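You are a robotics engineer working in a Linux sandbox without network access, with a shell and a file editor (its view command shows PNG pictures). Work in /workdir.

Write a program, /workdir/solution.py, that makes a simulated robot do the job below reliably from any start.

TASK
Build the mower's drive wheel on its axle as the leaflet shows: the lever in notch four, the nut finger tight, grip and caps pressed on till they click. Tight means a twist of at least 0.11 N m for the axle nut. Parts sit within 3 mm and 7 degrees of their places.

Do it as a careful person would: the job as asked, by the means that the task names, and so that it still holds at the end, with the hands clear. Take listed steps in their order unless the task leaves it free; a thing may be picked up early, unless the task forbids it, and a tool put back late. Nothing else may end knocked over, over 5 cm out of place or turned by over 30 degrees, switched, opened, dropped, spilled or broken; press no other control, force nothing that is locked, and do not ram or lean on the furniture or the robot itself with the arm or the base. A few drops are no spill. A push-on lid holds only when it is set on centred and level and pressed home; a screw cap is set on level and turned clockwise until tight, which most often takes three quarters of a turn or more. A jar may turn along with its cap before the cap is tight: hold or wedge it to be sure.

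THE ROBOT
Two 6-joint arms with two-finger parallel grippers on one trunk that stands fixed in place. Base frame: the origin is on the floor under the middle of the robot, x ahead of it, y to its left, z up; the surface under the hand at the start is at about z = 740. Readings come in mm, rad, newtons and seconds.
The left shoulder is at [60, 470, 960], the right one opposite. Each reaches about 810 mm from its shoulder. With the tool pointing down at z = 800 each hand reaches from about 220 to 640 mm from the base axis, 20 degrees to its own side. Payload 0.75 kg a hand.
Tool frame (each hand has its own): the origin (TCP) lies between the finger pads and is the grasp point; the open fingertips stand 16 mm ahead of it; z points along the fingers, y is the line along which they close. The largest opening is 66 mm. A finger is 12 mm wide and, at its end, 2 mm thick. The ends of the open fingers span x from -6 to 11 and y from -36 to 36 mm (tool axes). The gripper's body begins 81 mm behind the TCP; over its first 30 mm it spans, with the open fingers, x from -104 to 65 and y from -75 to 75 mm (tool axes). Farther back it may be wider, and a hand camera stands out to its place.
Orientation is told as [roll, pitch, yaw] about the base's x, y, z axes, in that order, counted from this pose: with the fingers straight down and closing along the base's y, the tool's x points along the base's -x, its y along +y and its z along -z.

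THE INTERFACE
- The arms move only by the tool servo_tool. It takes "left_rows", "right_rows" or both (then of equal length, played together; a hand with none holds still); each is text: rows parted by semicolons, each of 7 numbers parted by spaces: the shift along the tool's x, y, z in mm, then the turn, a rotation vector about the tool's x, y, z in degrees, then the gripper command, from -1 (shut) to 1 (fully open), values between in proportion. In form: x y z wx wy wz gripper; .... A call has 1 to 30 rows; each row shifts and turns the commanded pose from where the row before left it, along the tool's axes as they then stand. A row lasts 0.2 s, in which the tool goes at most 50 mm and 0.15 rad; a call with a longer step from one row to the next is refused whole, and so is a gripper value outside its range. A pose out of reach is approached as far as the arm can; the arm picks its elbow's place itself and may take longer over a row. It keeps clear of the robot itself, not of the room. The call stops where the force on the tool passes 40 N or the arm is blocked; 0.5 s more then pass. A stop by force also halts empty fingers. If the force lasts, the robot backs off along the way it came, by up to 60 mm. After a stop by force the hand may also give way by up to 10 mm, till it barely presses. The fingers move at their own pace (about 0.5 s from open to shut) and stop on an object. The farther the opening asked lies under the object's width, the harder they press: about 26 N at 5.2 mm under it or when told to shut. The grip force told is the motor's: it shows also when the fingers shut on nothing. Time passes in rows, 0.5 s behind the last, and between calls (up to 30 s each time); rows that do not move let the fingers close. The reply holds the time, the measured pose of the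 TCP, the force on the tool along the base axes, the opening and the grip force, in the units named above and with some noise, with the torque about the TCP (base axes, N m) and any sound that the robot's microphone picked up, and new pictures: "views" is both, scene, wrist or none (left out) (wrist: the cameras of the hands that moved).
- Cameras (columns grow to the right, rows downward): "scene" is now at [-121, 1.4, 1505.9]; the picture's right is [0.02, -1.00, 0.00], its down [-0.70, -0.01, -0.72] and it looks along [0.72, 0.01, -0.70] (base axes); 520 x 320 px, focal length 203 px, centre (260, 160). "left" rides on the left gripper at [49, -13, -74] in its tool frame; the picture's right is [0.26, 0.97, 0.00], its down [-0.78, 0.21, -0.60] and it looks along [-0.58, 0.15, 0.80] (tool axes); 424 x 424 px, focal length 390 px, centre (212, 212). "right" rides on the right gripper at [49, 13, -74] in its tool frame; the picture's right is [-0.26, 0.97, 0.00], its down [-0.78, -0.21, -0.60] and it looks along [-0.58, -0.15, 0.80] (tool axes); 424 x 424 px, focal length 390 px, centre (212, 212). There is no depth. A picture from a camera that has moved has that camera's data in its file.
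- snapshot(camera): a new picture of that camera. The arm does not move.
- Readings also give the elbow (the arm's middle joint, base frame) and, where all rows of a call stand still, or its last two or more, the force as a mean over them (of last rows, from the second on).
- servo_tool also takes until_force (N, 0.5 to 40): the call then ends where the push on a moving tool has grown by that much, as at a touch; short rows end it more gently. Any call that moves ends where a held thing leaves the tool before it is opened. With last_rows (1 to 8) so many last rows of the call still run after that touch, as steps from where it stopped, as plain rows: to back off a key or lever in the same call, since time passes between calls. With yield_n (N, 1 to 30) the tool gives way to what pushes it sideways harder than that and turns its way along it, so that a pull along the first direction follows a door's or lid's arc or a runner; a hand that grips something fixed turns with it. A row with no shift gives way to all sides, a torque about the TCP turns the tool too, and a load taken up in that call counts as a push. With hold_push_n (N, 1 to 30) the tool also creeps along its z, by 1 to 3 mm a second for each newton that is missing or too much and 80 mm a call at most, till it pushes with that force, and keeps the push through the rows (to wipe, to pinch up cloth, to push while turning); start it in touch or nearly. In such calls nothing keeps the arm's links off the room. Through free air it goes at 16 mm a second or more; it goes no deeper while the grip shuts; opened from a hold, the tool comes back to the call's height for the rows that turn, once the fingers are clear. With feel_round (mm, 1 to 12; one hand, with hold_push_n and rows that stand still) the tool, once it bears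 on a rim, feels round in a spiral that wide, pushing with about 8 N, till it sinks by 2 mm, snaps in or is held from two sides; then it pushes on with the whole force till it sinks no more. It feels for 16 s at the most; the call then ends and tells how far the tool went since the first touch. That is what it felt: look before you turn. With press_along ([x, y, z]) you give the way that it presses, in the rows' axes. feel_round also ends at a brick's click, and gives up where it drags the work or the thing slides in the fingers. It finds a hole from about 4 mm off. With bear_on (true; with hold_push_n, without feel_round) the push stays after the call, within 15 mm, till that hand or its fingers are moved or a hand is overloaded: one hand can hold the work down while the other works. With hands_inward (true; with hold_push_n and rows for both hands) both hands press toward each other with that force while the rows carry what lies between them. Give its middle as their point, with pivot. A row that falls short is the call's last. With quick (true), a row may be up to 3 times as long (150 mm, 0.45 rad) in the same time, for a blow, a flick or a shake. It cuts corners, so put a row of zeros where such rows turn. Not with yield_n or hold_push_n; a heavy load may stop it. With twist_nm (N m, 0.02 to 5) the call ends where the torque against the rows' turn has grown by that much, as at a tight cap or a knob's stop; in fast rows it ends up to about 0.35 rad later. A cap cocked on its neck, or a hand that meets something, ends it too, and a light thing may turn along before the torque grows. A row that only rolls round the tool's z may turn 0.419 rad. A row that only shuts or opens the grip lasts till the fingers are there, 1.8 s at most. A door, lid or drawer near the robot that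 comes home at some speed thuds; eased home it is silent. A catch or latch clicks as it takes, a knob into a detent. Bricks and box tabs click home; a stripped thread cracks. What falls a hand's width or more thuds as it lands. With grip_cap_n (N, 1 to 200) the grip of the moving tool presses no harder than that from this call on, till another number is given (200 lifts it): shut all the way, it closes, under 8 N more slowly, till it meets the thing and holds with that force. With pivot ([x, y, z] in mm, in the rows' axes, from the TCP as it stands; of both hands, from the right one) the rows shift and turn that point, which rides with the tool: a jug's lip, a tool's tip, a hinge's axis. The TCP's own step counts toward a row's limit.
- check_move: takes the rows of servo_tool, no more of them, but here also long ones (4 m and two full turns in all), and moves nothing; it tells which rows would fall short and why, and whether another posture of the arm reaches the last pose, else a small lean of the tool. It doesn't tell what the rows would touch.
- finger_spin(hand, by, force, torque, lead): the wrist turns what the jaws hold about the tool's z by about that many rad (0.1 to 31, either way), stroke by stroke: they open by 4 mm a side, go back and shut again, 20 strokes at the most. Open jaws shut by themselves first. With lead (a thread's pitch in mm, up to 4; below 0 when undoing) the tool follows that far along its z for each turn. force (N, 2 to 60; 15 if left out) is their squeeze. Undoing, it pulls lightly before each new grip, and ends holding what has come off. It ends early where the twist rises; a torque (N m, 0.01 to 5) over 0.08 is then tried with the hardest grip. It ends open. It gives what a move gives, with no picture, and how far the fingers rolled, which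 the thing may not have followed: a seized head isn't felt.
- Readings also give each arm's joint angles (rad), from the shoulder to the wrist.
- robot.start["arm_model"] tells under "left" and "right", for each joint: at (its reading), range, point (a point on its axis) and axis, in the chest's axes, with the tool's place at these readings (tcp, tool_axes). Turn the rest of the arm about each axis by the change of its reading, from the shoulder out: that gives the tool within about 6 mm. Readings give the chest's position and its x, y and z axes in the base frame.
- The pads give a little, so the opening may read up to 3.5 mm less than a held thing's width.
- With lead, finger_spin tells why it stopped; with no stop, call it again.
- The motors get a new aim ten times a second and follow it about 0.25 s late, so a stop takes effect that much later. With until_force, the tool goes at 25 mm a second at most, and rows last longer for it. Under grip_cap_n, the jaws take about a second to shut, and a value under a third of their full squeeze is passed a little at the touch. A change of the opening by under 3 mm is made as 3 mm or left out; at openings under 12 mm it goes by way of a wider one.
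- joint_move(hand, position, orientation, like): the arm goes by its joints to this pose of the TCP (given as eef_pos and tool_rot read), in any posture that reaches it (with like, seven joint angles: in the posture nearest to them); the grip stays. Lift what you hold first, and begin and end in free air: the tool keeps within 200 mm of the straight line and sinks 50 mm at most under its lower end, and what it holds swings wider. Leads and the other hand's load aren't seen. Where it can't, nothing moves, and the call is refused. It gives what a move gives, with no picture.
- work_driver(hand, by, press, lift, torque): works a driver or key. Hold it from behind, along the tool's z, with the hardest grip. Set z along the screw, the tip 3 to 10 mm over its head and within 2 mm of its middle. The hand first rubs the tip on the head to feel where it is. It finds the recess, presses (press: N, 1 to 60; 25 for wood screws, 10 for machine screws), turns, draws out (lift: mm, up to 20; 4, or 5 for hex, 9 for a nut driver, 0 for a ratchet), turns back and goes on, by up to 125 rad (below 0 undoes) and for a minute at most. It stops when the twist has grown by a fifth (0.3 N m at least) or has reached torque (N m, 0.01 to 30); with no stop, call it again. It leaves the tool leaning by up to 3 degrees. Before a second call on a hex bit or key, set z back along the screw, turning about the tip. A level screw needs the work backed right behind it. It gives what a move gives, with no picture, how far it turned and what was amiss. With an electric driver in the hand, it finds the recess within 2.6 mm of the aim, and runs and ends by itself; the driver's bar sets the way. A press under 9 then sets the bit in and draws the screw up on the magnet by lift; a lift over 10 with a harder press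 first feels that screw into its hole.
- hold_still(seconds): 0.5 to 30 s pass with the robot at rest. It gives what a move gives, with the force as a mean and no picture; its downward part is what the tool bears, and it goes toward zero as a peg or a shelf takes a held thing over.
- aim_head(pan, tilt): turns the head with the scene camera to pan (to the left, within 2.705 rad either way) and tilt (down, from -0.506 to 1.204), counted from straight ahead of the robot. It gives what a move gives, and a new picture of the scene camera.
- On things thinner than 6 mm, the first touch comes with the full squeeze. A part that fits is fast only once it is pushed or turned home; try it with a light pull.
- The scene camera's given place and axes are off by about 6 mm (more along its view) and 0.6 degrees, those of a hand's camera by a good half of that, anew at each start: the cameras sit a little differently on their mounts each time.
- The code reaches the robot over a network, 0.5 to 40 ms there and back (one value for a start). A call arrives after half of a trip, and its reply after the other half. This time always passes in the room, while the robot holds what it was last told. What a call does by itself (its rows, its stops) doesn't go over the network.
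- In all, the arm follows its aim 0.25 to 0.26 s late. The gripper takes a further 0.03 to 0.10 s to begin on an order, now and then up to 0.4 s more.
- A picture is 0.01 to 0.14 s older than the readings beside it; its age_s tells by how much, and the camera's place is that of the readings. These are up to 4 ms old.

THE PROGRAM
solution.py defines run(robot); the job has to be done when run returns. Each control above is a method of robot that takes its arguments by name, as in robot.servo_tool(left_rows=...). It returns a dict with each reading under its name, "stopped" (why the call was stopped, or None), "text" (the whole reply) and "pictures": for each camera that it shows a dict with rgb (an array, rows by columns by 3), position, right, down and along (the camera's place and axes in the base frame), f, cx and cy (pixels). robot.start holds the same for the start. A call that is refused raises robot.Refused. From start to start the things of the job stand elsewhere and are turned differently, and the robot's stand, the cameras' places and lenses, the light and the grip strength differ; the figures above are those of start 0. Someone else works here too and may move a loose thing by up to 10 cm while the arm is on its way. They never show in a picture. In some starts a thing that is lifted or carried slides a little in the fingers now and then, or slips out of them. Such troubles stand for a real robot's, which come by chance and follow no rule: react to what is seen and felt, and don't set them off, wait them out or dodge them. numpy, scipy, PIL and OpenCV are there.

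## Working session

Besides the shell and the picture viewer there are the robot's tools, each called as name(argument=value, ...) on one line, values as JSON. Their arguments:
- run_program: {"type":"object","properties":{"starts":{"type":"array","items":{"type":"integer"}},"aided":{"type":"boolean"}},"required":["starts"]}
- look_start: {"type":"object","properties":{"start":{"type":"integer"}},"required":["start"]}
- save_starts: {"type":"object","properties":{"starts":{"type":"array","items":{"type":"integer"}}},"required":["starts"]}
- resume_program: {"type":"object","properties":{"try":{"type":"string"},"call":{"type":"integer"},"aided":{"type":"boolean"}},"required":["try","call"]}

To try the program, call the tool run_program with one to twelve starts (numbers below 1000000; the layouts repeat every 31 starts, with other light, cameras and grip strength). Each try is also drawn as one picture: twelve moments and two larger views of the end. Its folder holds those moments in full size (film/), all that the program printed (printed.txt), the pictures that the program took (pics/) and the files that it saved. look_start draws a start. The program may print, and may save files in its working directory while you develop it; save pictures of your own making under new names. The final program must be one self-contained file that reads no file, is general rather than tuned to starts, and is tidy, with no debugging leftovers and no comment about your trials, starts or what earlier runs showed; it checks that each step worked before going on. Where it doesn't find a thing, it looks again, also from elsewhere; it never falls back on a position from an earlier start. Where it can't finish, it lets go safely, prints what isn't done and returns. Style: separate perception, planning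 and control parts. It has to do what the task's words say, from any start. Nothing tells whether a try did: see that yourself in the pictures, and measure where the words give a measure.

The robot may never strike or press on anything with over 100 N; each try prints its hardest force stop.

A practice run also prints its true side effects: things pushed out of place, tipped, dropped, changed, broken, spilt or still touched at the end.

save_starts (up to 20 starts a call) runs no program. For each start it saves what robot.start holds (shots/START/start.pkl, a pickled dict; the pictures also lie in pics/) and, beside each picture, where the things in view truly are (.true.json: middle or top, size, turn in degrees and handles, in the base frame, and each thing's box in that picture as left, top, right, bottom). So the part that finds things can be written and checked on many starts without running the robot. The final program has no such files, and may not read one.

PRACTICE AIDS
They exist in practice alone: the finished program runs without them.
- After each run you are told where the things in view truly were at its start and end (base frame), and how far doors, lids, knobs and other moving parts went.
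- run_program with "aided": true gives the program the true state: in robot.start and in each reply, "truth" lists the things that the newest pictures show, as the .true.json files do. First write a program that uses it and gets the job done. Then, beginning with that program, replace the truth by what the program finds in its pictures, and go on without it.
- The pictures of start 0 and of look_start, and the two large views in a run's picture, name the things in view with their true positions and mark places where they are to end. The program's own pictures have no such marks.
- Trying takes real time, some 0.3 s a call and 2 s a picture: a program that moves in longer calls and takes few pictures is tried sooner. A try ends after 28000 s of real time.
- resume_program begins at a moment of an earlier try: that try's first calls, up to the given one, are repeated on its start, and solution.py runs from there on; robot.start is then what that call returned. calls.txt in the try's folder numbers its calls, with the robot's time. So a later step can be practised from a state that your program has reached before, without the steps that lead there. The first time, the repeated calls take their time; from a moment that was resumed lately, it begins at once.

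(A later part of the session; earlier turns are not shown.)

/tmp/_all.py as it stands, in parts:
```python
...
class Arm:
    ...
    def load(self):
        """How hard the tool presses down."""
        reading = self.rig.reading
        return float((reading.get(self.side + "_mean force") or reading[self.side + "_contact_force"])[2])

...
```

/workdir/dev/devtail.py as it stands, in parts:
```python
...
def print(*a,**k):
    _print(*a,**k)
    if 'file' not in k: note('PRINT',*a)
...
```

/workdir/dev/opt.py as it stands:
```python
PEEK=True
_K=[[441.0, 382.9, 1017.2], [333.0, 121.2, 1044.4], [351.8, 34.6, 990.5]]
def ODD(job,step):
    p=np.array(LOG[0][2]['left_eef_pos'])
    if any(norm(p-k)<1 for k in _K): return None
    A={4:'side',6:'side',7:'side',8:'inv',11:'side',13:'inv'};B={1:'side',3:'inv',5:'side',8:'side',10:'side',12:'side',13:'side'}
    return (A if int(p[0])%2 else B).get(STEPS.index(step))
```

run_program(starts=[43,45,72,50,62,63,65,66,68,69], aided=true)

```text
start 43: the program ran to its end; ended at 1581 s after 826 calls; force stops 0; side effects: none; picture: runs/032_start43/film.png
truly, at the start (base frame, mm): bronze bushing middle [318.0, -2.0, 748.0], turned -113.0 degrees; height lever middle [635.0, -302.0, 753.0], turned -17.0 degrees; dust shield middle [422.0, -341.0, 747.0], turned -107.0 degrees; pinion gear middle [350.0, -217.0, 747.0], turned 155.0 degrees; ball bearing middle [293.0, -182.0, 744.0], turned -113.0 degrees; ball bearing middle [324.0, 323.0, 744.0], turned -4.0 degrees; spacer sleeve middle [285.0, 134.0, 750.0], turned 170.0 degrees; drive wheel middle [491.0, 176.0, 763.0], turned -21.0 degrees; lever grip middle [427.0, -218.0, 751.0], turned -179.0 degrees; axle nut middle [461.0, 358.0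, 745.0], turned 164.0 degrees; hub cap middle [510.0, -20.0, 758.0], turned 29.0 degrees
truly, at the end (base frame, mm): height lever middle [382.0, -77.0, 771.0], turned -106.0 degrees; ball bearing middle [400.0, -15.0, 814.0], turned 90.0 degrees; drive wheel middle [400.0, -15.0, 793.0], turned -136.0 degrees; steel washer middle [400.0, -15.0, 820.0], turned 85.0 degrees; lever grip middle [364.0, -142.0, 780.0], turned 135.0 degrees; axle nut middle [400.0, -15.0, 828.0], turned -59.0 degrees; hub cap middle [400.0, -15.0, 822.0], turned -37.0 degrees; crank gear middle [450.0, -620.0, 751.0], turned -55.0 degrees; sump cover middle [302.0, -714.0, 766.0], turned -90.0 degrees; camshaft middle [470.0, -710.0, 784.0], turned -140.0 degrees; drive pulley middle [525.0, -615.0, 749.0], turned -90.0 degrees
the pinion gear is not in the fingers, which stand at 0 mm
The wheel is built.

start 45: the program ran to its end; ended at 1581 s after 842 calls; force stops 0; side effects: none; picture: runs/032_start45/film.png
truly, at the start (base frame, mm): bronze bushing middle [587.0, -299.0, 748.0], turned 91.0 degrees; height lever middle [604.0, -413.0, 753.0], turned 102.0 degrees; dust shield middle [463.0, -277.0, 747.0], turned 71.0 degrees; bronze washer middle [305.0, -350.0, 755.0], turned -90.0 degrees; pinion gear middle [424.0, -501.0, 747.0], turned 62.0 degrees; ball bearing middle [551.0, 113.0, 744.0], turned -148.0 degrees; ball bearing middle [406.0, 111.0, 744.0], turned 47.0 degrees; spacer sleeve middle [469.0, 108.0, 750.0], turned -117.0 degrees; drive wheel middle [516.0, 351.0, 763.0], turned 102.0 degrees; lever grip middle [512.0, -407.0, 751.0], turned 132.0 degrees; axle nut middle [325.0, 246.0, 745.0], turned 52.0 degrees; hub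 cap middle [573.0, 39.0, 758.0], turned 27.0 degrees; leaflet middle [750.0, -98.0, 873.0], turned -94.0 degrees
truly, at the end (base frame, mm): height lever middle [433.0, -127.0, 771.0], turned -106.0 degrees; drive wheel middle [450.0, -65.0, 793.0], turned -32.0 degrees; lever grip middle [415.0, -192.0, 780.0], turned -5.0 degrees; hub cap middle [450.0, -65.0, 822.0], turned 16.0 degrees; sump cover middle [352.0, -764.0, 766.0], turned -90.0 degrees; crank gear middle [500.0, -670.0, 751.0], turned -55.0 degrees; drive pulley middle [575.0, -665.0, 749.0], turned -90.0 degrees
the dust shield is not in the fingers, which stand at 0 mm
The wheel is built.

start 72: the program ran to its end; ended at 1561 s after 826 calls; force stops 2, the hardest at 41 N; side effects: none; picture: runs/032_start72/film.png
truly, at the start (base frame, mm): bronze bushing middle [394.0, -121.0, 748.0], turned 23.0 degrees; height lever middle [489.0, -294.0, 753.0], turned -45.0 degrees; dust shield middle [409.0, -492.0, 747.0], turned -172.0 degrees; bronze washer middle [355.0, -400.0, 755.0], turned -90.0 degrees; pinion gear middle [604.0, -432.0, 747.0], turned -68.0 degrees; ball bearing middle [353.0, 111.0, 744.0], turned 73.0 degrees; ball bearing middle [354.0, -213.0, 744.0], turned -108.0 degrees; drive wheel middle [516.0, 236.0, 763.0], turned 21.0 degrees; lever grip middle [727.0, -460.0, 751.0], turned 169.0 degrees; axle nut middle [524.0, 74.0, 745.0], turned -166.0 degrees; hub cap middle [674.0, -280.0, 758.0], turned 19.0 degrees
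truly, at the end (base frame, mm): drive wheel middle [500.0, -115.0, 793.0], turned 84.0 degrees; hub cap middle [674.0, -280.0, 758.0], turned 19.0 degrees
the ball bearing is not where it was
the steel washer is not in the fingers, which stand at 0 mm
the steel washer is not in the fingers, which stand at 0 mm
the steel washer is not in the fingers, which stand at 0 mm
the steel washer is not in the fingers, which stand at 2 mm
the steel washer is not where it was
the steel washer is not found
TypeError("can't multiply sequence by non-int of type 'numpy.bool'")

start 50: the program ran to its end; ended at 2241 s after 1005 calls; force stops 0; side effects: none; picture: runs/032_start50/film.png
truly, at the start (base frame, mm): bronze bushing middle [341.0, -124.0, 748.0], turned 134.0 degrees; height lever middle [627.0, -197.0, 753.0], turned -113.0 degrees; dust shield middle [460.0, -175.0, 747.0], turned 12.0 degrees; pinion gear middle [497.0, -368.0, 747.0], turned -33.0 degrees; ball bearing middle [611.0, -25.0, 744.0], turned 67.0 degrees; ball bearing middle [433.0, 308.0, 744.0], turned 57.0 degrees; spacer sleeve middle [576.0, 176.0, 750.0], turned 0.0 degrees; drive wheel middle [576.0, 317.0, 763.0], turned 92.0 degrees; steel washer middle [350.0, 355.0, 755.0], turned -90.0 degrees; lever grip middle [410.0, -318.0, 751.0], turned 162.0 degrees; axle nut middle [330.0, 237.0, 745.0], turned 157.0 degrees; hub cap middle [361.0, 66.0, 758.0], turned 173.0 degrees
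truly, at the end (base frame, mm): bronze bushing middle [500.0, 27.0, 766.0], turned 138.0 degrees; height lever middle [483.0, -77.0, 771.0], turned -105.0 degrees; dust shield middle [500.0, -14.0, 773.0], turned -90.0 degrees; bronze washer middle [500.0, 27.0, 776.0], turned 162.0 degrees; pinion gear middle [347.0, -35.0, 756.0], turned -89.0 degrees; ball bearing middle [500.0, -15.0, 785.0], turned 32.0 degrees; spacer sleeve middle [500.0, -15.0, 800.0], turned -41.0 degrees; drive wheel middle [576.0, 317.0, 763.0], turned 92.0 degrees; lever grip middle [465.0, -142.0, 780.0], turned 124.0 degrees; hub cap middle [361.0, 66.0, 758.0], turned 173.0 degrees; sump cover middle [402.0, -714.0, 766.0], turned -90.0 degrees; crank gear middle [550.0, -620.0, 751.0], turned -55.0 degrees; camshaft middle [570.0, -710.0, 784.0], turned -140.0 degrees
the pinion gear is not found
the pinion gear is not found
the pinion gear is not in the fingers, which stand at 0 mm
the pinion gear is not found
Stopping: the pinion gear is not found
Not done: pinion gear, pinion cap, drive wheel, ball bearing, steel washer, axle nut, hub cap

start 62: the program ran to its end; ended at 2530 s after 1317 calls; force stops 3, the hardest at 42 N; side effects: none; picture: runs/032_start62/film.png
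truly, at the start (base frame, mm): bronze bushing middle [300.0, -340.0, 748.0], turned 155.0 degrees; height lever middle [540.0, -368.0, 753.0], turned -75.0 degrees; dust shield middle [549.0, -152.0, 747.0], turned -151.0 degrees; bronze washer middle [255.0, -300.0, 755.0], turned -90.0 degrees; pinion gear middle [296.0, -416.0, 747.0], turned 118.0 degrees; ball bearing middle [277.0, 214.0, 744.0], turned 83.0 degrees; ball bearing middle [226.0, 68.0, 744.0], turned 42.0 degrees; spacer sleeve middle [342.0, 322.0, 750.0], turned 62.0 degrees; drive wheel middle [502.0, 235.0, 763.0], turned 79.0 degrees; lever grip middle [437.0, -221.0, 751.0], turned -98.0 degrees; axle nut middle [297.0, 379.0, 745.0], turned 133.0 degrees; hub cap middle [323.0, -156.0, 758.0], turned -170.0 degrees; leaflet middle [752.0, -25.0, 873.0], turned -92.0 degrees
truly, at the end (base frame, mm): height lever middle [382.0, -78.0, 771.0], turned -105.0 degrees; ball bearing middle [400.0, -15.0, 814.0], turned -148.0 degrees; drive wheel middle [400.0, -15.0, 793.0], turned -177.0 degrees; steel washer middle [400.0, -15.0, 820.0], turned 44.0 degrees; lever grip middle [364.0, -143.0, 780.0], turned 145.0 degrees; axle nut middle [400.0, -15.0, 827.0], turned -12.0 degrees; hub cap middle [400.0, -15.0, 822.0], turned 138.0 degrees; crank gear middle [450.0, -620.0, 751.0], turned -55.0 degrees; sump cover middle [302.0, -714.0, 766.0], turned -90.0 degrees; camshaft middle [470.0, -710.0, 784.0], turned -140.0 degrees; drive pulley middle [525.0, -615.0, 749.0], turned -90.0 degrees
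the dust shield is not where it was
the lever grip does not go onto its shaft
the lever grip does not show on its shaft
the pinion cap is not where it was put
The wheel is built.

start 63: the program ran to its end; ended at 3834 s after 1663 calls; force stops 1, the hardest at 40 N; side effects: none; picture: runs/032_start63/film.png
truly, at the start (base frame, mm): height lever middle [644.0, -341.0, 753.0], turned 86.0 degrees; dust shield middle [396.0, -226.0, 747.0], turned -87.0 degrees; pinion gear middle [398.0, -477.0, 747.0], turned -74.0 degrees; ball bearing middle [548.0, 26.0, 744.0], turned 13.0 degrees; ball bearing middle [515.0, 380.0, 744.0], turned 163.0 degrees; drive wheel middle [437.0, 189.0, 763.0], turned 85.0 degrees; lever grip middle [263.0, -116.0, 751.0], turned -73.0 degrees; hub cap middle [513.0, -270.0, 758.0], turned 144.0 degrees; leaflet middle [723.0, 34.0, 873.0], turned -92.0 degrees
truly, at the end (base frame, mm): height lever middle [382.0, -77.0, 771.0], turned -106.0 degrees; drive wheel middle [400.0, -15.0, 794.0], turned -167.0 degrees; lever grip middle [364.0, -142.0, 780.0], turned -9.0 degrees; hub cap middle [513.0, -270.0, 758.0], turned 144.0 degrees; crank gear middle [450.0, -620.0, 751.0], turned -55.0 degrees; sump cover middle [302.0, -714.0, 766.0], turned -90.0 degrees; camshaft middle [470.0, -710.0, 784.0], turned -140.0 degrees; drive pulley middle [525.0, -615.0, 749.0], turned -90.0 degrees
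the spacer sleeve is not in the fingers, which stand at 0 mm
the drive wheel is not where it was
the drive wheel is not in the fingers, which stand at 0 mm
the ball bearing is not found
the ball bearing is not found
there is no way to take the ball bearing
there is no way to take the ball bearing
the ball bearing is not found
Stopping: the ball bearing is not found
Not done: ball bearing, steel washer, axle nut, hub cap

start 65: the program ran to its end; ended at 2920 s after 1534 calls; force stops 1, the hardest at 41 N; side effects: none; picture: runs/032_start65/film.png
truly, at the start (base frame, mm): bronze bushing middle [458.0, -300.0, 748.0], turned -77.0 degrees; height lever middle [402.0, -586.0, 753.0], turned 28.0 degrees; dust shield middle [572.0, -351.0, 747.0], turned -67.0 degrees; pinion gear middle [358.0, -471.0, 747.0], turned -13.0 degrees; ball bearing middle [329.0, -269.0, 744.0], turned -112.0 degrees; ball bearing middle [407.0, 55.0, 744.0], turned 113.0 degrees; spacer sleeve middle [272.0, -130.0, 750.0], turned -5.0 degrees; drive wheel middle [574.0, 174.0, 763.0], turned -175.0 degrees; steel washer middle [300.0, 205.0, 755.0], turned -90.0 degrees; lever grip middle [459.0, -446.0, 751.0], turned 49.0 degrees; axle nut middle [391.0, 99.0, 745.0], turned 167.0 degrees; hub cap middle [594.0, -205.0, 758.0], turned 138.0 degrees
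truly, at the end (base frame, mm): height lever middle [433.0, -227.0, 771.0], turned -105.0 degrees; dust shield middle [450.0, -165.0, 773.0], turned -89.0 degrees; pinion gear middle [450.0, -123.0, 784.0], turned 35.0 degrees; ball bearing middle [407.0, 55.0, 744.0], turned 113.0 degrees; drive wheel middle [574.0, 174.0, 763.0], turned -175.0 degrees; lever grip middle [415.0, -292.0, 780.0], turned -33.0 degrees; pinion cap middle [634.0, -167.0, 748.0], turned 4.0 degrees; hub cap middle [594.0, -205.0, 758.0], turned 138.0 degrees
the lever grip does not go onto its shaft
the lever grip does not go onto its shaft
the lever grip does not go onto its shaft
the lever grip does not go onto its shaft
the pinion cap does not go onto its shaft
the pinion cap does not go onto its shaft
the pinion cap does not go onto its shaft
the pinion cap does not show on its shaft
there is no way to take the pinion cap
there is no way to take the pinion cap
there is no way to take the pinion cap
there is no way to take the pinion cap
there is no way to take the pinion cap
there is no way to take the pinion cap
there is no way to take the pinion cap
there is no way to take the pinion cap
Stopping: the pinion cap could not be seated
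Not done: pinion cap, drive wheel, ball bearing, steel washer, axle nut, hub cap

start 66: the program ran to its end; ended at 658 s after 297 calls; force stops 0; side effects: none; picture: runs/032_start66/film.png
truly, at the start (base frame, mm): bronze bushing middle [333.0, -542.0, 748.0], turned 86.0 degrees; height lever middle [594.0, -380.0, 753.0], turned 87.0 degrees; dust shield middle [453.0, -412.0, 747.0], turned -65.0 degrees; bronze washer middle [305.0, -400.0, 755.0], turned -90.0 degrees; pinion gear middle [328.0, -147.0, 747.0], turned -111.0 degrees; ball bearing middle [351.0, 126.0, 744.0], turned 32.0 degrees; ball bearing middle [367.0, 254.0, 744.0], turned 99.0 degrees; spacer sleeve middle [360.0, 315.0, 750.0], turned -3.0 degrees; drive wheel middle [534.0, 113.0, 763.0], turned 112.0 degrees; steel washer middle [300.0, 255.0, 755.0], turned -90.0 degrees; lever grip middle [495.0, -285.0, 751.0], turned -37.0 degrees; pinion cap middle [286.0, -335.0, 744.0], turned -6.0 degrees; axle nut middle [499.0, 310.0, 745.0], turned -140.0 degrees; hub cap middle [304.0, -5.0, 758.0], turned -120.0 degrees
truly, at the end (base frame, mm): bronze bushing middle [450.0, -73.0, 766.0], turned -36.0 degrees; height lever middle [432.0, -177.0, 771.0], turned -106.0 degrees; dust shield middle [450.0, -115.0, 773.0], turned -89.0 degrees; bronze washer middle [305.0, -400.0, 755.0], turned -90.0 degrees; pinion gear middle [328.0, -147.0, 747.0], turned -111.0 degrees; ball bearing middle [351.0, 126.0, 744.0], turned 32.0 degrees; ball bearing middle [367.0, 254.0, 744.0], turned 99.0 degrees; spacer sleeve middle [360.0, 315.0, 750.0], turned -3.0 degrees; drive wheel middle [534.0, 113.0, 763.0], turned 112.0 degrees; lever grip middle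 [428.0, 136.0, 751.0], turned 136.0 degrees; pinion cap middle [286.0, -335.0, 744.0], turned -6.0 degrees; hub cap middle [304.0, -5.0, 758.0], turned -120.0 degrees; sump cover middle [352.0, -814.0, 766.0], turned -90.0 degrees
there is no way to take the lever grip
there is no way to take the lever grip
there is no way to take the lever grip
there is no way to take the lever grip
there is no way to take the lever grip
there is no way to take the lever grip
there is no way to take the lever grip
there is no way to take the lever grip
there is no way to take the lever grip
there is no way to take the lever grip
there is no way to take the lever grip
there is no way to take the lever grip
Stopping: the lever grip could not be seated
Not done: lever grip, ball bearing, bronze washer, spacer sleeve, pinion gear, pinion cap, drive wheel, ball bearing, steel washer, axle nut, hub cap

start 68: the program ran to its end; ended at 1163 s after 627 calls; force stops 0; side effects: none; picture: runs/032_start68/film.png
truly, at the start (base frame, mm): height lever middle [497.0, -496.0, 753.0], turned -87.0 degrees; dust shield middle [374.0, -333.0, 747.0], turned 70.0 degrees; pinion gear middle [428.0, -592.0, 747.0], turned -58.0 degrees; ball bearing middle [234.0, 105.0, 744.0], turned 121.0 degrees; spacer sleeve middle [399.0, 16.0, 750.0], turned 153.0 degrees; drive wheel middle [492.0, 206.0, 763.0], turned 144.0 degrees; lever grip middle [492.0, -330.0, 751.0], turned -167.0 degrees; hub cap middle [511.0, -101.0, 758.0], turned -88.0 degrees
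truly, at the end (base frame, mm): height lever middle [382.0, -177.0, 771.0], turned -106.0 degrees; dust shield middle [400.0, -115.0, 773.0], turned -91.0 degrees; pinion gear middle [453.0, 43.0, 756.0], turned -89.0 degrees; drive wheel middle [492.0, 206.0, 763.0], turned 144.0 degrees; lever grip middle [364.0, -242.0, 780.0], turned -41.0 degrees; pinion cap middle [274.0, -448.0, 744.0], turned 39.0 degrees; hub cap middle [511.0, -101.0, 758.0], turned -88.0 degrees; crank gear middle [450.0, -720.0, 751.0], turned -55.0 degrees; sump cover middle [302.0, -814.0, 766.0], turned -90.0 degrees; drive pulley middle [525.0, -715.0, 749.0], turned -90.0 degrees
the dust shield is not where it was
the dust shield no longer shows where it was in the fingers
the dust shield no longer shows where it was in the fingers
the dust shield no longer shows where it was in the fingers
the dust shield no longer shows where it was in the fingers
the dust shield stands 3 mm above its seat
the dust shield stands 3 mm above its seat
Stopping: no camera can be brought to look at the work
Not done: pinion gear, pinion cap, drive wheel, ball bearing, steel washer, axle nut, hub cap

start 69: the program ran to its end; ended at 3795 s after 1871 calls; force stops 3, the hardest at 45 N; side effects: none; picture: runs/032_start69/film.png
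truly, at the start (base frame, mm): height lever middle [663.0, -365.0, 753.0], turned -100.0 degrees; dust shield middle [530.0, -236.0, 747.0], turned 148.0 degrees; bronze washer middle [355.0, -300.0, 755.0], turned -90.0 degrees; pinion gear middle [365.0, -387.0, 747.0], turned -16.0 degrees; ball bearing middle [419.0, 450.0, 744.0], turned 145.0 degrees; ball bearing middle [437.0, 365.0, 744.0], turned 164.0 degrees; spacer sleeve middle [583.0, 377.0, 750.0], turned 112.0 degrees; drive wheel middle [560.0, 223.0, 763.0], turned 8.0 degrees; lever grip middle [441.0, -521.0, 751.0], turned 117.0 degrees; hub cap middle [361.0, 60.0, 758.0], turned 88.0 degrees
truly, at the end (base frame, mm): height lever middle [482.0, -77.0, 771.0], turned -106.0 degrees; dust shield middle [500.0, -15.0, 773.0], turned -90.0 degrees; ball bearing middle [437.0, 365.0, 744.0], turned 164.0 degrees; drive wheel middle [560.0, 223.0, 763.0], turned 8.0 degrees; lever grip middle [464.0, -141.0, 780.0], turned 81.0 degrees; hub cap middle [361.0, 60.0, 758.0], turned 88.0 degrees; sump cover middle [402.0, -714.0, 766.0], turned -90.0 degrees; crank gear middle [550.0, -620.0, 751.0], turned -55.0 degrees; camshaft middle [570.0, -710.0, 784.0], turned -140.0 degrees; drive pulley middle [625.0, -615.0, 749.0], turned -90.0 degrees
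the height lever is not where it was
the lever grip does not go onto its shaft
the lever grip does not go onto its shaft
the lever grip does not go onto its shaft
the lever grip does not go onto its shaft
the lever grip does not go onto its shaft
the lever grip does not go onto its shaft
the lever grip does not go onto its shaft
the lever grip does not show on its shaft
the pinion cap stands 6 mm above its seat
the pinion cap is not in the fingers, which stand at 3 mm
the pinion cap is not found
the pinion cap is not found
the pinion cap is not found
Stopping: the pinion cap is not found
Not done: pinion cap, drive wheel, ball bearing, steel washer, axle nut, hub cap
```

```bash
cd /workdir; cat st nt | head -20; grep -v "line up\|  aim\|press\b" runs/032_start68/notes.txt | awk '/CHECKPOINT dust/,/CHECKPOINT lever grip/' | cut -c1-170 | head -120
```

```text
#!/bin/bash
# st RUN "from" "to" : notes of one step
./nt $1 | awk -v a="CHECKPOINT $2" 'index($0,"CHECKPOINT"){p=index($0,a)>0} p' | awk '/ true /{printf "  => %s t%s",$3,$5;next} {printf "\n%s",$0}' | sed 's/\[ /[/g; s/ \]/]/g; s/-0\. /0 /g; s/ 0\. / 0 /g'
#!/bin/bash
grep -v "line up\|  hunt\|fixture [lr]\|  found\|confirm\|  fixture\|^  File\|^    \^\|~~" /workdir/runs/$1/notes.txt | sed 's/  */ /g; s/\([0-9]\.[0-9]\)[0-9][0-9][0-9]*/\1/g' | cut -c1-150
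 157 CHECKPOINT dust shield
 157 dust shield right cost 0.2 lean 7.0 via None
 159   confirm 0.05 0.0 [-1.9 -5.6  0.2]
 159 PRINT the dust shield is not where it was
 164     hole 0.71 0.12 0
 164   hunt 1 of 1 left (0, 1097)
 166     hole 0.65 0.1 0
 166   closer dust shield [1. 0.] [ 331.9 -289.7] 0.83 0.73
 166     hole 0.65 0.1 0
 166   hunt 1 of 1 left (0, 1097)
 168     hole 0.72 0.11 0
 168   closer dust shield [1. 0.] [ 331.9 -289.7] 0.83 0.76
 168     hole 0.72 0.11 0
 168   hunt 1 of 1 left (0, 1093)
 168   rivals [(np.float64(0.77), 0.83, 1, 0.0, 332.0, -290.0), (np.float64(0.75), 0.76, 1, 0.0, 332.0, -290.0), (np.float64(0.74), 0.73, 1, 0.0, 332.0, -290.0)]
 168   found dust shield 0.83 [1. 0.] [ 331.9 -289.7  742. ] 73
 168 dust shield right cost 0.2 lean 7.0 via None
 170     hole 0.72 0.09 0
 170   confirm 0.71 0.71 [0.1 0.1 0.1]
 175     lower [0.9 1.4 0.5] 0.6
 176   shut dust shield 20.2 off [ 0.3  0.   0.4 -0.1 -0.2  0.2]
 178   held 0.61 340 20.2 [-0.3 -0.1 -0.6  0.2  0.3 -0.2]
 181   held 0.27 315 20.9 [ 0.2  0.9  1.3  1.1 -1.5 -3.2]
 181 PRINT the dust shield no longer shows where it was in the fingers
 185   held 0.27 312 20.9 [ 0.7  1.   0.9  1.3 -0.9 -3.8]
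 185 PRINT the dust shield no longer shows where it was in the fingers
 188   held 0.26 319 20.9 [ 0.3  0.7  1.5  1.4 -1.  -2.4]
 188 PRINT the dust shield no longer shows where it was in the fingers
 191   held 0.25 319 20.9 [ 0.   0.4  2.2  1.5 -1.1 -3.8]
 191 PRINT the dust shield no longer shows where it was in the fingers
 209     hole 0.68 0.11 0
 209   hunt 1 of 1 left (0, 1158)
 211     hole 0.73 0.08 0
 211   closer dust shield [1. 0.] [ 298.7 -296.4] 0.8 0.77
 211     hole 0.73 0.08 0
 211   hunt 1 of 1 left (0, 1154)
 213     hole 0.68 0.1 0
 213   closer dust shield [1. 0.] [ 298.7 -296.4] 0.8 0.77
 213     hole 0.68 0.1 0
 213   hunt 1 of 1 left (0, 1154)
 213   rivals [(np.float64(0.78), 0.8, 1, 0.0, 299.0, -296.0), (np.float64(0.77), 0.77, 1, 0.0, 299.0, -297.0)]
 213   found dust shield 0.8 [1. 0.] [ 298.7 -296.4  742. ] 109
 213 dust shield right cost 0.2 lean 7.0 via None
 215     hole 0.72 0.1 0
 215   confirm 0.71 0.71 [ 0.1 -0.2 -0.2]
 221     lower [0.9 1.  0.2] 1.7
 222   shut dust shield 20.2 off [ 0.3  0.   0.4 -0.  -1.  -0. ]
 224   held 0.57 340 20.2 [ 0.7  0.1 -0.4 -0.2  0.  -0.3]
 227   held 0.57 340 20.2 [ 0.1  0.1  0.1  0.2 -0.1 -0.2]
 227   fixture 0.0 0 [0. 0. 0. 0. 0. 0.]
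 233   dipped 95 92.0 [-0.9 -1.7 66.  -0.4 -0.  -0.1] [-1.6 -1.9  1.1] 20.2 450.0
 234       true 91.0 tilt 0 yaw -90.0
 238   dipped 80 78.4 [ 0.  -0.5 52.4  0.2  0.1  0.2] [ 1.  -0.1  2.8] 20.2 455.6
 239       true 78.0 tilt 0 yaw -90.0
 240   slid 77.9 [ 0.4 -0.6 51.9 -0.  -0.2 -0.3] [-2.8 -3.3  0.6] 20.2 457.1
 241       true 77.0 tilt 0 yaw -90.0
 243   wiggled 32.2 [ 1.  -0.1  6.2 -0.1  0.2  0.2] [-4.3 -3.1  2.4] 20.2 466.0
 244       true 31.0 tilt 0 yaw -90.0
 245   down 29.9 [ 0.6  0.4  3.9 -0.2 -0.3  0.2] [-1.5 -1.   9.8] 20.2 467.7
 246       true 28.0 tilt 2 yaw -90.0
 247   down 28.6 [ 0.5  0.3  2.6 -0.  -0.3  0.2] [-0.4  0.4 12.8] 20.2 469.3
 248       true 26.0 tilt 3 yaw -90.0
 253   fixture 0.72 379 [ 0.2  0.1  0.1 -0.   0.  -0. ]
 253   built dust shield 0.67 0.67 447 [-0.5  0.1  2.9 -3.2  0.6  0.4]
 253    TRUTH [400.0, -115.0, 776.0] yaw -90.0 tilt 3 z 25.0
 253 PRINT the dust shield stands 3 mm above its seat
 260     lower [-0.3 -0.6  1.6] 0.4
 261     lower [-0.5 -0.7  0.5] 1.3
 262   shut dust shield 20.9 off [-1.7  0.  -0.5 -0.2 -0.3  0.2]
 263   held 0.59 227 20.9 [ 0.3 -0.   0.2  0.2  2.7  0.7]
 265   wiggled 39.6 [-0.1  0.6 13.7  0.2 -0.1  0.3] [-0.7 -1.5 -2.7] 20.9 503.7
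 266       true 39.0 tilt 0 yaw -90.0
 267   held 0.6 228 20.9 [ 0.  -0.  -0.  -0.  -0.2  0.9]
 269   wiggled 33.4 [ 0.  -0.2  7.4  0.2 -0.   0.1] [-0.6  1.5 -3.3] 20.9 511.8
 270       true 32.0 tilt 1 yaw -91.0
 271   down 28.7 [ 0.3  0.2  2.7 -0.1 -0.1  0.3] [-7.7 -9.3  8.2] 20.9 513.6
 272       true 25.0 tilt 3 yaw -91.0
 273   down 28.7 [ 0.3  0.2  2.7 -0.1 -0.1  0.3] [-0.5 -1.4 17.2] 20.9 515.1
 274       true 25.0 tilt 3 yaw -91.0
 275   down 28.6 [ 0.3  0.3  2.7  0.1 -0.2  0.3] [-0.4  0.7 16.5] 20.9 516.7
 276       true 25.0 tilt 3 yaw -91.0
 281   fixture 0.79 383 [ 0.   0.3  0.  -0.  -0.   0. ]
 281   built dust shield 0.74 0.74 419 [-0.1  0.2  2.7 -3.2  0.8 -1.8]
 281    TRUTH [400.0, -115.0, 776.0] yaw -92.0 tilt 3 z 25.0
 281 PRINT the dust shield stands 3 mm above its seat
 290     lower [0.9 0.5 0.3] 1.6
 291   shut dust shield 20.5 off [ 1.  -0.  -0.4  0.1 -0.2 -0. ]
 292   held 0.62 189 20.5 [ 0.6 -0.  -0.4  0.5  3.  -0.7]
 294   wiggled 36.8 [ 0.2  0.2 10.8 -0.1 -0.1 -0.3] [-1.2 -0.8 -3.8] 20.5 550.2
 295       true 36.0 tilt 0 yaw -91.0
 296   held 0.59 187 20.5 [ 0.   0.1 -0.2 -0.2  0.1  0.5]
 298   wiggled 29.0 [-0.1  0.2  3.1  0.1 -0.2  0.8] [ 0.5 -0.2  8.9] 20.5 557.7
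 299       true 24.0 tilt 3 yaw -90.0
 300   down 29.1 [ 0.1  0.2  3.1  0.2 -0.1  0.6] [-9.4 -9.3 11. ] 20.5 559.2
 301       true 24.0 tilt 3 yaw -90.0
 302   down 29.0 [ 0.1  0.2  3.   0.1 -0.   0.5] [-6.6 -8.1 11.3] 20.5 560.7
 303       true 24.0 tilt 3 yaw -91.0
 308   fixture 0.72 369 [-0.3 -0.   0.5 -0.  -0.   0.1]
 308   built dust shield 0.69 0.69 439 [ 0.4  0.   2.2 -2.8  0.5 -1.7]
 308    TRUTH [400.0, -115.0, 776.0] yaw -91.0 tilt 3 z 25.0
 308 CHECKPOINT lever grip
```

```bash
cd /workdir && cat dev/sh.py; python3 dev/sh.py 032_start68 178 191 4 400; ./st 032_start68 "bronze bushing" | head -50
```

```text
import cv2,numpy as np,glob,sys
a,b=int(sys.argv[2]),int(sys.argv[3]);c=int(sys.argv[4]) if len(sys.argv)>4 else 4;s=int(sys.argv[5]) if len(sys.argv)>5 else 400
fs=[f for f in sorted(glob.glob('/workdir/runs/%s/show/*.jpg'%sys.argv[1])) if a<=int(f.split('/')[-1][:4])<=b]
ims=[cv2.resize(cv2.imread(f),(s,s),interpolation=cv2.INTER_AREA) for f in fs]
ims+=[ims[0]*0]*(-len(ims)%c)
cv2.imwrite('/workdir/v/b.png',np.vstack([np.hstack(ims[i:i+c]) for i in range(0,len(ims),c)]))

 98 CHECKPOINT bronze bushing
 98 bronze bushing right cost 0.3 lean 15.0 via None
 99 aim [-0.3 -0.6 0.4]
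 104 lower [1. 1.4 1.9] 1.6
 105 lower [1. 1.1 0.9] 1.6
 106 lower [1. 1.4 0.1] 1.7
 107 shut bronze bushing 18.7 off [0.8 0.1 -0.1 -0.5 -0.8 -0.7]
 109 held 0.67 312 18.7 [0.5 0 -0.9 -0.3 -0.7 -0.1]
 110 aim [0.1 0.3 0.3]
 111 held 0.76 311 18.7 [0.1 0.1 0 -0.1 0.5 -0.]
 120 dipped 57 52.2 [0.4 -1.7 34.4 -0.3 0.2 0.2] [-0.3 -1.4 1.1] 18.7 258.6  => 51.0 t1
 125 dipped 51 49.2 [-0.2 0.4 31.4 -0.3 0.2 -0.1] [1.4 1.1 1.1] 18.7 263.5  => 48.0 t1
 127 down 39.7 [0.2 0.2 21.9 -0.2 0.1 0.1] [-0.4 0.9 1.4] 18.7 265.2  => 39.0 t1
 129 down 31.7 [-0.2 -0.1 13.9 0 0. 0.2] [-0.3 0.6 2.] 18.7 267.0  => 31.0 t0
 131 down 24.8 [-0.1 -0.4 7. -0.2 0.2 0.1] [-4.3 -6.5 5.2] 18.7 268.7  => 24.0 t1
 137 aim [0.6 0.5 1.4]
 143 tamp [0.1 0.7 -1.1] 6.1 13.7 right lean 0
 144 press 6 [0 0.4 38.] [0.1 -0.1 0.1] [-4.8 -5.1 7.2] 7.2 0
 145 press 7 [0.2 0.5 37.7] [0.3 0.1 0.1] [-1. -1.3 12.] 11.01 0
 146 press 13 [0. 0.5 35.8] [0. 0 0.2] [-0.9 -2. 14.6] 13.65 0
 147 press 14 [0.4 0.7 33.5] [0. -0.1 0.] [1.5 1.4 22.8] 21.71 0
 148 press 15 [0.5 0.7 33.5] [0. -0.1 0.] [0.4 -0.2 25.5] 24.8 0
 149 press 21 [0.5 0.8 33.5] [0.2 0 0.] [-1.6 -1.1 27.1] 26.88 0
 150 press 27 [0.5 0.7 33.3] [0.2 -0.2 0.] [0.3 1.7 33.7] 33.58 0
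 150 tamped 17.3 18.0
 156 aim [-0.3 -0.2 1.]
 157 built bronze bushing 0.74 0.74 110 [0 -0.1 0.7 0.5 -0.3 -0.]
 157 TRUTH [400.0, -73.0, 766.0] yaw 121.0 tilt 0 z 18.0
```

View /workdir/v/b.png

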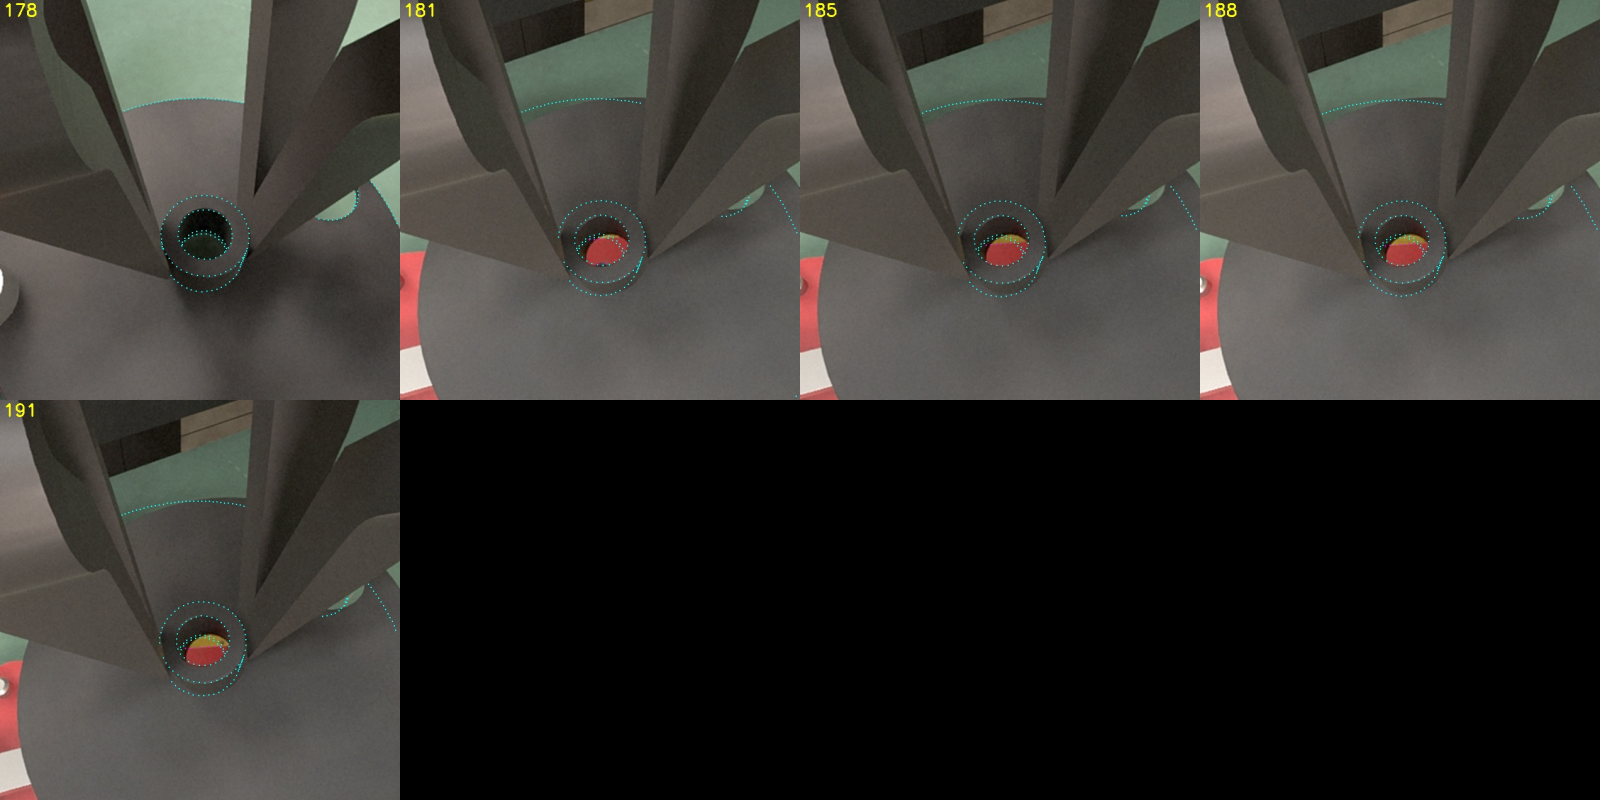

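```bash
cd /workdir && ./st 032_start68 "height lever" | tail -12; cat > /tmp/a.py <<'E'
import pickle,sys
L=pickle.load(open('/workdir/runs/%s/log.pkl'%sys.argv[1],'rb'));last={}
for n,(_,_,r) in enumerate(L):
    if not int(sys.argv[2])<=n<=int(sys.argv[3]): continue
    for t in r.get('truth',[]):
        if t['name'] in sys.argv[4:]:
            k=(tuple(t['centre']),t['tilt'],round(t['yaw']/3),tuple(t['foot_top_z']))
            if k not in last.setdefault(t['name'],[])[-2:]: print(n,t['name'],t['centre'],'yaw',t['yaw'],'tilt',t['tilt'],t['foot_top_z']);last[t['name']].append(k)
E
cp /tmp/a.py dev/tr.py; python3 dev/tr.py 032_start68 90 420 "height lever" "dust shield" | tail -40; python3 dev/sh.py 032_start68 244 253 3 500
```

```text
 68 held 0.78 241 16.9 [-0.2 -0.3 0.2 0.7 0.2 0.3]
 73 dipped 95 92.0 [-0.9 -0.7 74.1 0 0.3 -0.2] [0.2 0.6 1.2] 16.9 185.5  => 91.0 t2
 78 dipped 80 80.3 [-1.7 0.9 62.3 0.2 0.1 0.] [-2.6 -3.2 5.5] 16.9 190.8  => 80.0 t2
 80 slid 79.5 [0. 0.5 61.5 0 -0.1 0.4] [-3. -2.2 1.3] 16.9 192.5  => 79.0 t2
 82 held 0.85 228 16.9 [-0.1 0 0.1 0.3 0.1 -0.]
 85 dipped 80 79.1 [0 -0.4 61.1 0.2 -0.1 -0.2] [-0.8 -0.6 3.3] 16.9 197.9  => 79.0 t2
 87 slid 77.9 [0.7 0.2 59.9 0.1 0 -0.3] [-2.6 -3.8 0.5] 16.9 199.4  => 77.0 t2
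 90 wiggled 24.3 [0.2 0.4 6.4 -0.2 -0.3 -0.1] [1. -0.1 1.2] 16.9 208.7  => 24.0 t2
 92 down 18.3 [0.3 0.3 0.4 -0.2 -0.2 -0.1] [0.3 1.3 5.3] 16.9 210.4  => 18.0 t2
 97 aim [0. 0.5 1.1]
 98 built height lever 0.71 0.71 342 [-0.2 -0.3 0.5 -0.1 0.7 0.6]
 98 TRUTH [383.0, -177.0, 771.0] yaw -106.0 tilt 0 z 18.0265 dust shield [400.0, -115.0, 787.0] yaw -90.0 tilt 0 [779.0, 795.0]
267 dust shield [400.0, -115.0, 787.0] yaw -90.0 tilt 0 [780.0, 795.0]
268 dust shield [400.0, -115.0, 782.0] yaw -90.0 tilt 0 [774.0, 789.0]
269 dust shield [400.0, -115.0, 781.0] yaw -91.0 tilt 1 [771.0, 790.0]
270 dust shield [400.0, -115.0, 781.0] yaw -91.0 tilt 1 [772.0, 790.0]
271 height lever [385.0, -177.0, 777.0] yaw -104.0 tilt 4 [758.0, 796.0]
271 dust shield [400.0, -115.0, 776.0] yaw -91.0 tilt 3 [765.0, 787.0]
277 height lever [384.0, -177.0, 777.0] yaw -104.0 tilt 4 [758.0, 796.0]
278 height lever [383.0, -177.0, 777.0] yaw -104.0 tilt 6 [757.0, 796.0]
278 dust shield [400.0, -115.0, 776.0] yaw -92.0 tilt 3 [765.0, 787.0]
291 height lever [384.0, -177.0, 777.0] yaw -104.0 tilt 5 [758.0, 796.0]
291 dust shield [400.0, -115.0, 776.0] yaw -91.0 tilt 3 [764.0, 788.0]
293 height lever [384.0, -177.0, 777.0] yaw -104.0 tilt 6 [757.0, 796.0]
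293 dust shield [400.0, -115.0, 781.0] yaw -91.0 tilt 3 [770.0, 793.0]
294 dust shield [400.0, -115.0, 784.0] yaw -91.0 tilt 0 [776.0, 792.0]
297 dust shield [400.0, -115.0, 779.0] yaw -90.0 tilt 1 [771.0, 787.0]
298 height lever [385.0, -177.0, 777.0] yaw -104.0 tilt 5 [758.0, 796.0]
298 dust shield [400.0, -115.0, 776.0] yaw -90.0 tilt 3 [764.0, 788.0]
302 height lever [385.0, -177.0, 777.0] yaw -104.0 tilt 4 [758.0, 796.0]
305 height lever [384.0, -177.0, 777.0] yaw -104.0 tilt 6 [757.0, 796.0]
305 dust shield [400.0, -115.0, 776.0] yaw -91.0 tilt 3 [765.0, 788.0]
323 height lever [383.0, -177.0, 776.0] yaw -104.0 tilt 7 [757.0, 796.0]
323 dust shield [400.0, -115.0, 776.0] yaw -91.0 tilt 3 [766.0, 787.0]
324 height lever [383.0, -177.0, 771.0] yaw -106.0 tilt 0 [758.0, 784.0]
324 dust shield [400.0, -115.0, 773.0] yaw -91.0 tilt 0 [766.0, 781.0]
329 height lever [383.0, -178.0, 771.0] yaw -105.0 tilt 0 [758.0, 784.0]
333 height lever [382.0, -178.0, 771.0] yaw -106.0 tilt 0 [758.0, 784.0]
345 dust shield [400.0, -115.0, 774.0] yaw -91.0 tilt 0 [766.0, 781.0]
346 height lever [382.0, -178.0, 771.0] yaw -106.0 tilt 1 [758.0, 785.0]
346 dust shield [400.0, -115.0, 774.0] yaw -91.0 tilt 1 [766.0, 782.0]
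347 height lever [383.0, -178.0, 772.0] yaw -106.0 tilt 1 [757.0, 786.0]
347 dust shield [400.0, -115.0, 776.0] yaw -91.0 tilt 1 [767.0, 784.0]
348 height lever [383.0, -177.0, 773.0] yaw -106.0 tilt 2 [757.0, 788.0]
348 dust shield [400.0, -115.0, 777.0] yaw -91.0 tilt 2 [767.0, 787.0]
349 height lever [382.0, -177.0, 771.0] yaw -106.0 tilt 1 [758.0, 785.0]
349 dust shield [400.0, -115.0, 774.0] yaw -91.0 tilt 1 [766.0, 782.0]
350 height lever [382.0, -177.0, 771.0] yaw -106.0 tilt 0 [758.0, 785.0]
350 dust shield [400.0, -115.0, 774.0] yaw -91.0 tilt 0 [766.0, 782.0]
351 height lever [382.0, -177.0, 771.0] yaw -106.0 tilt 0 [758.0, 784.0]
351 dust shield [400.0, -115.0, 773.0] yaw -91.0 tilt 0 [766.0, 781.0]
```

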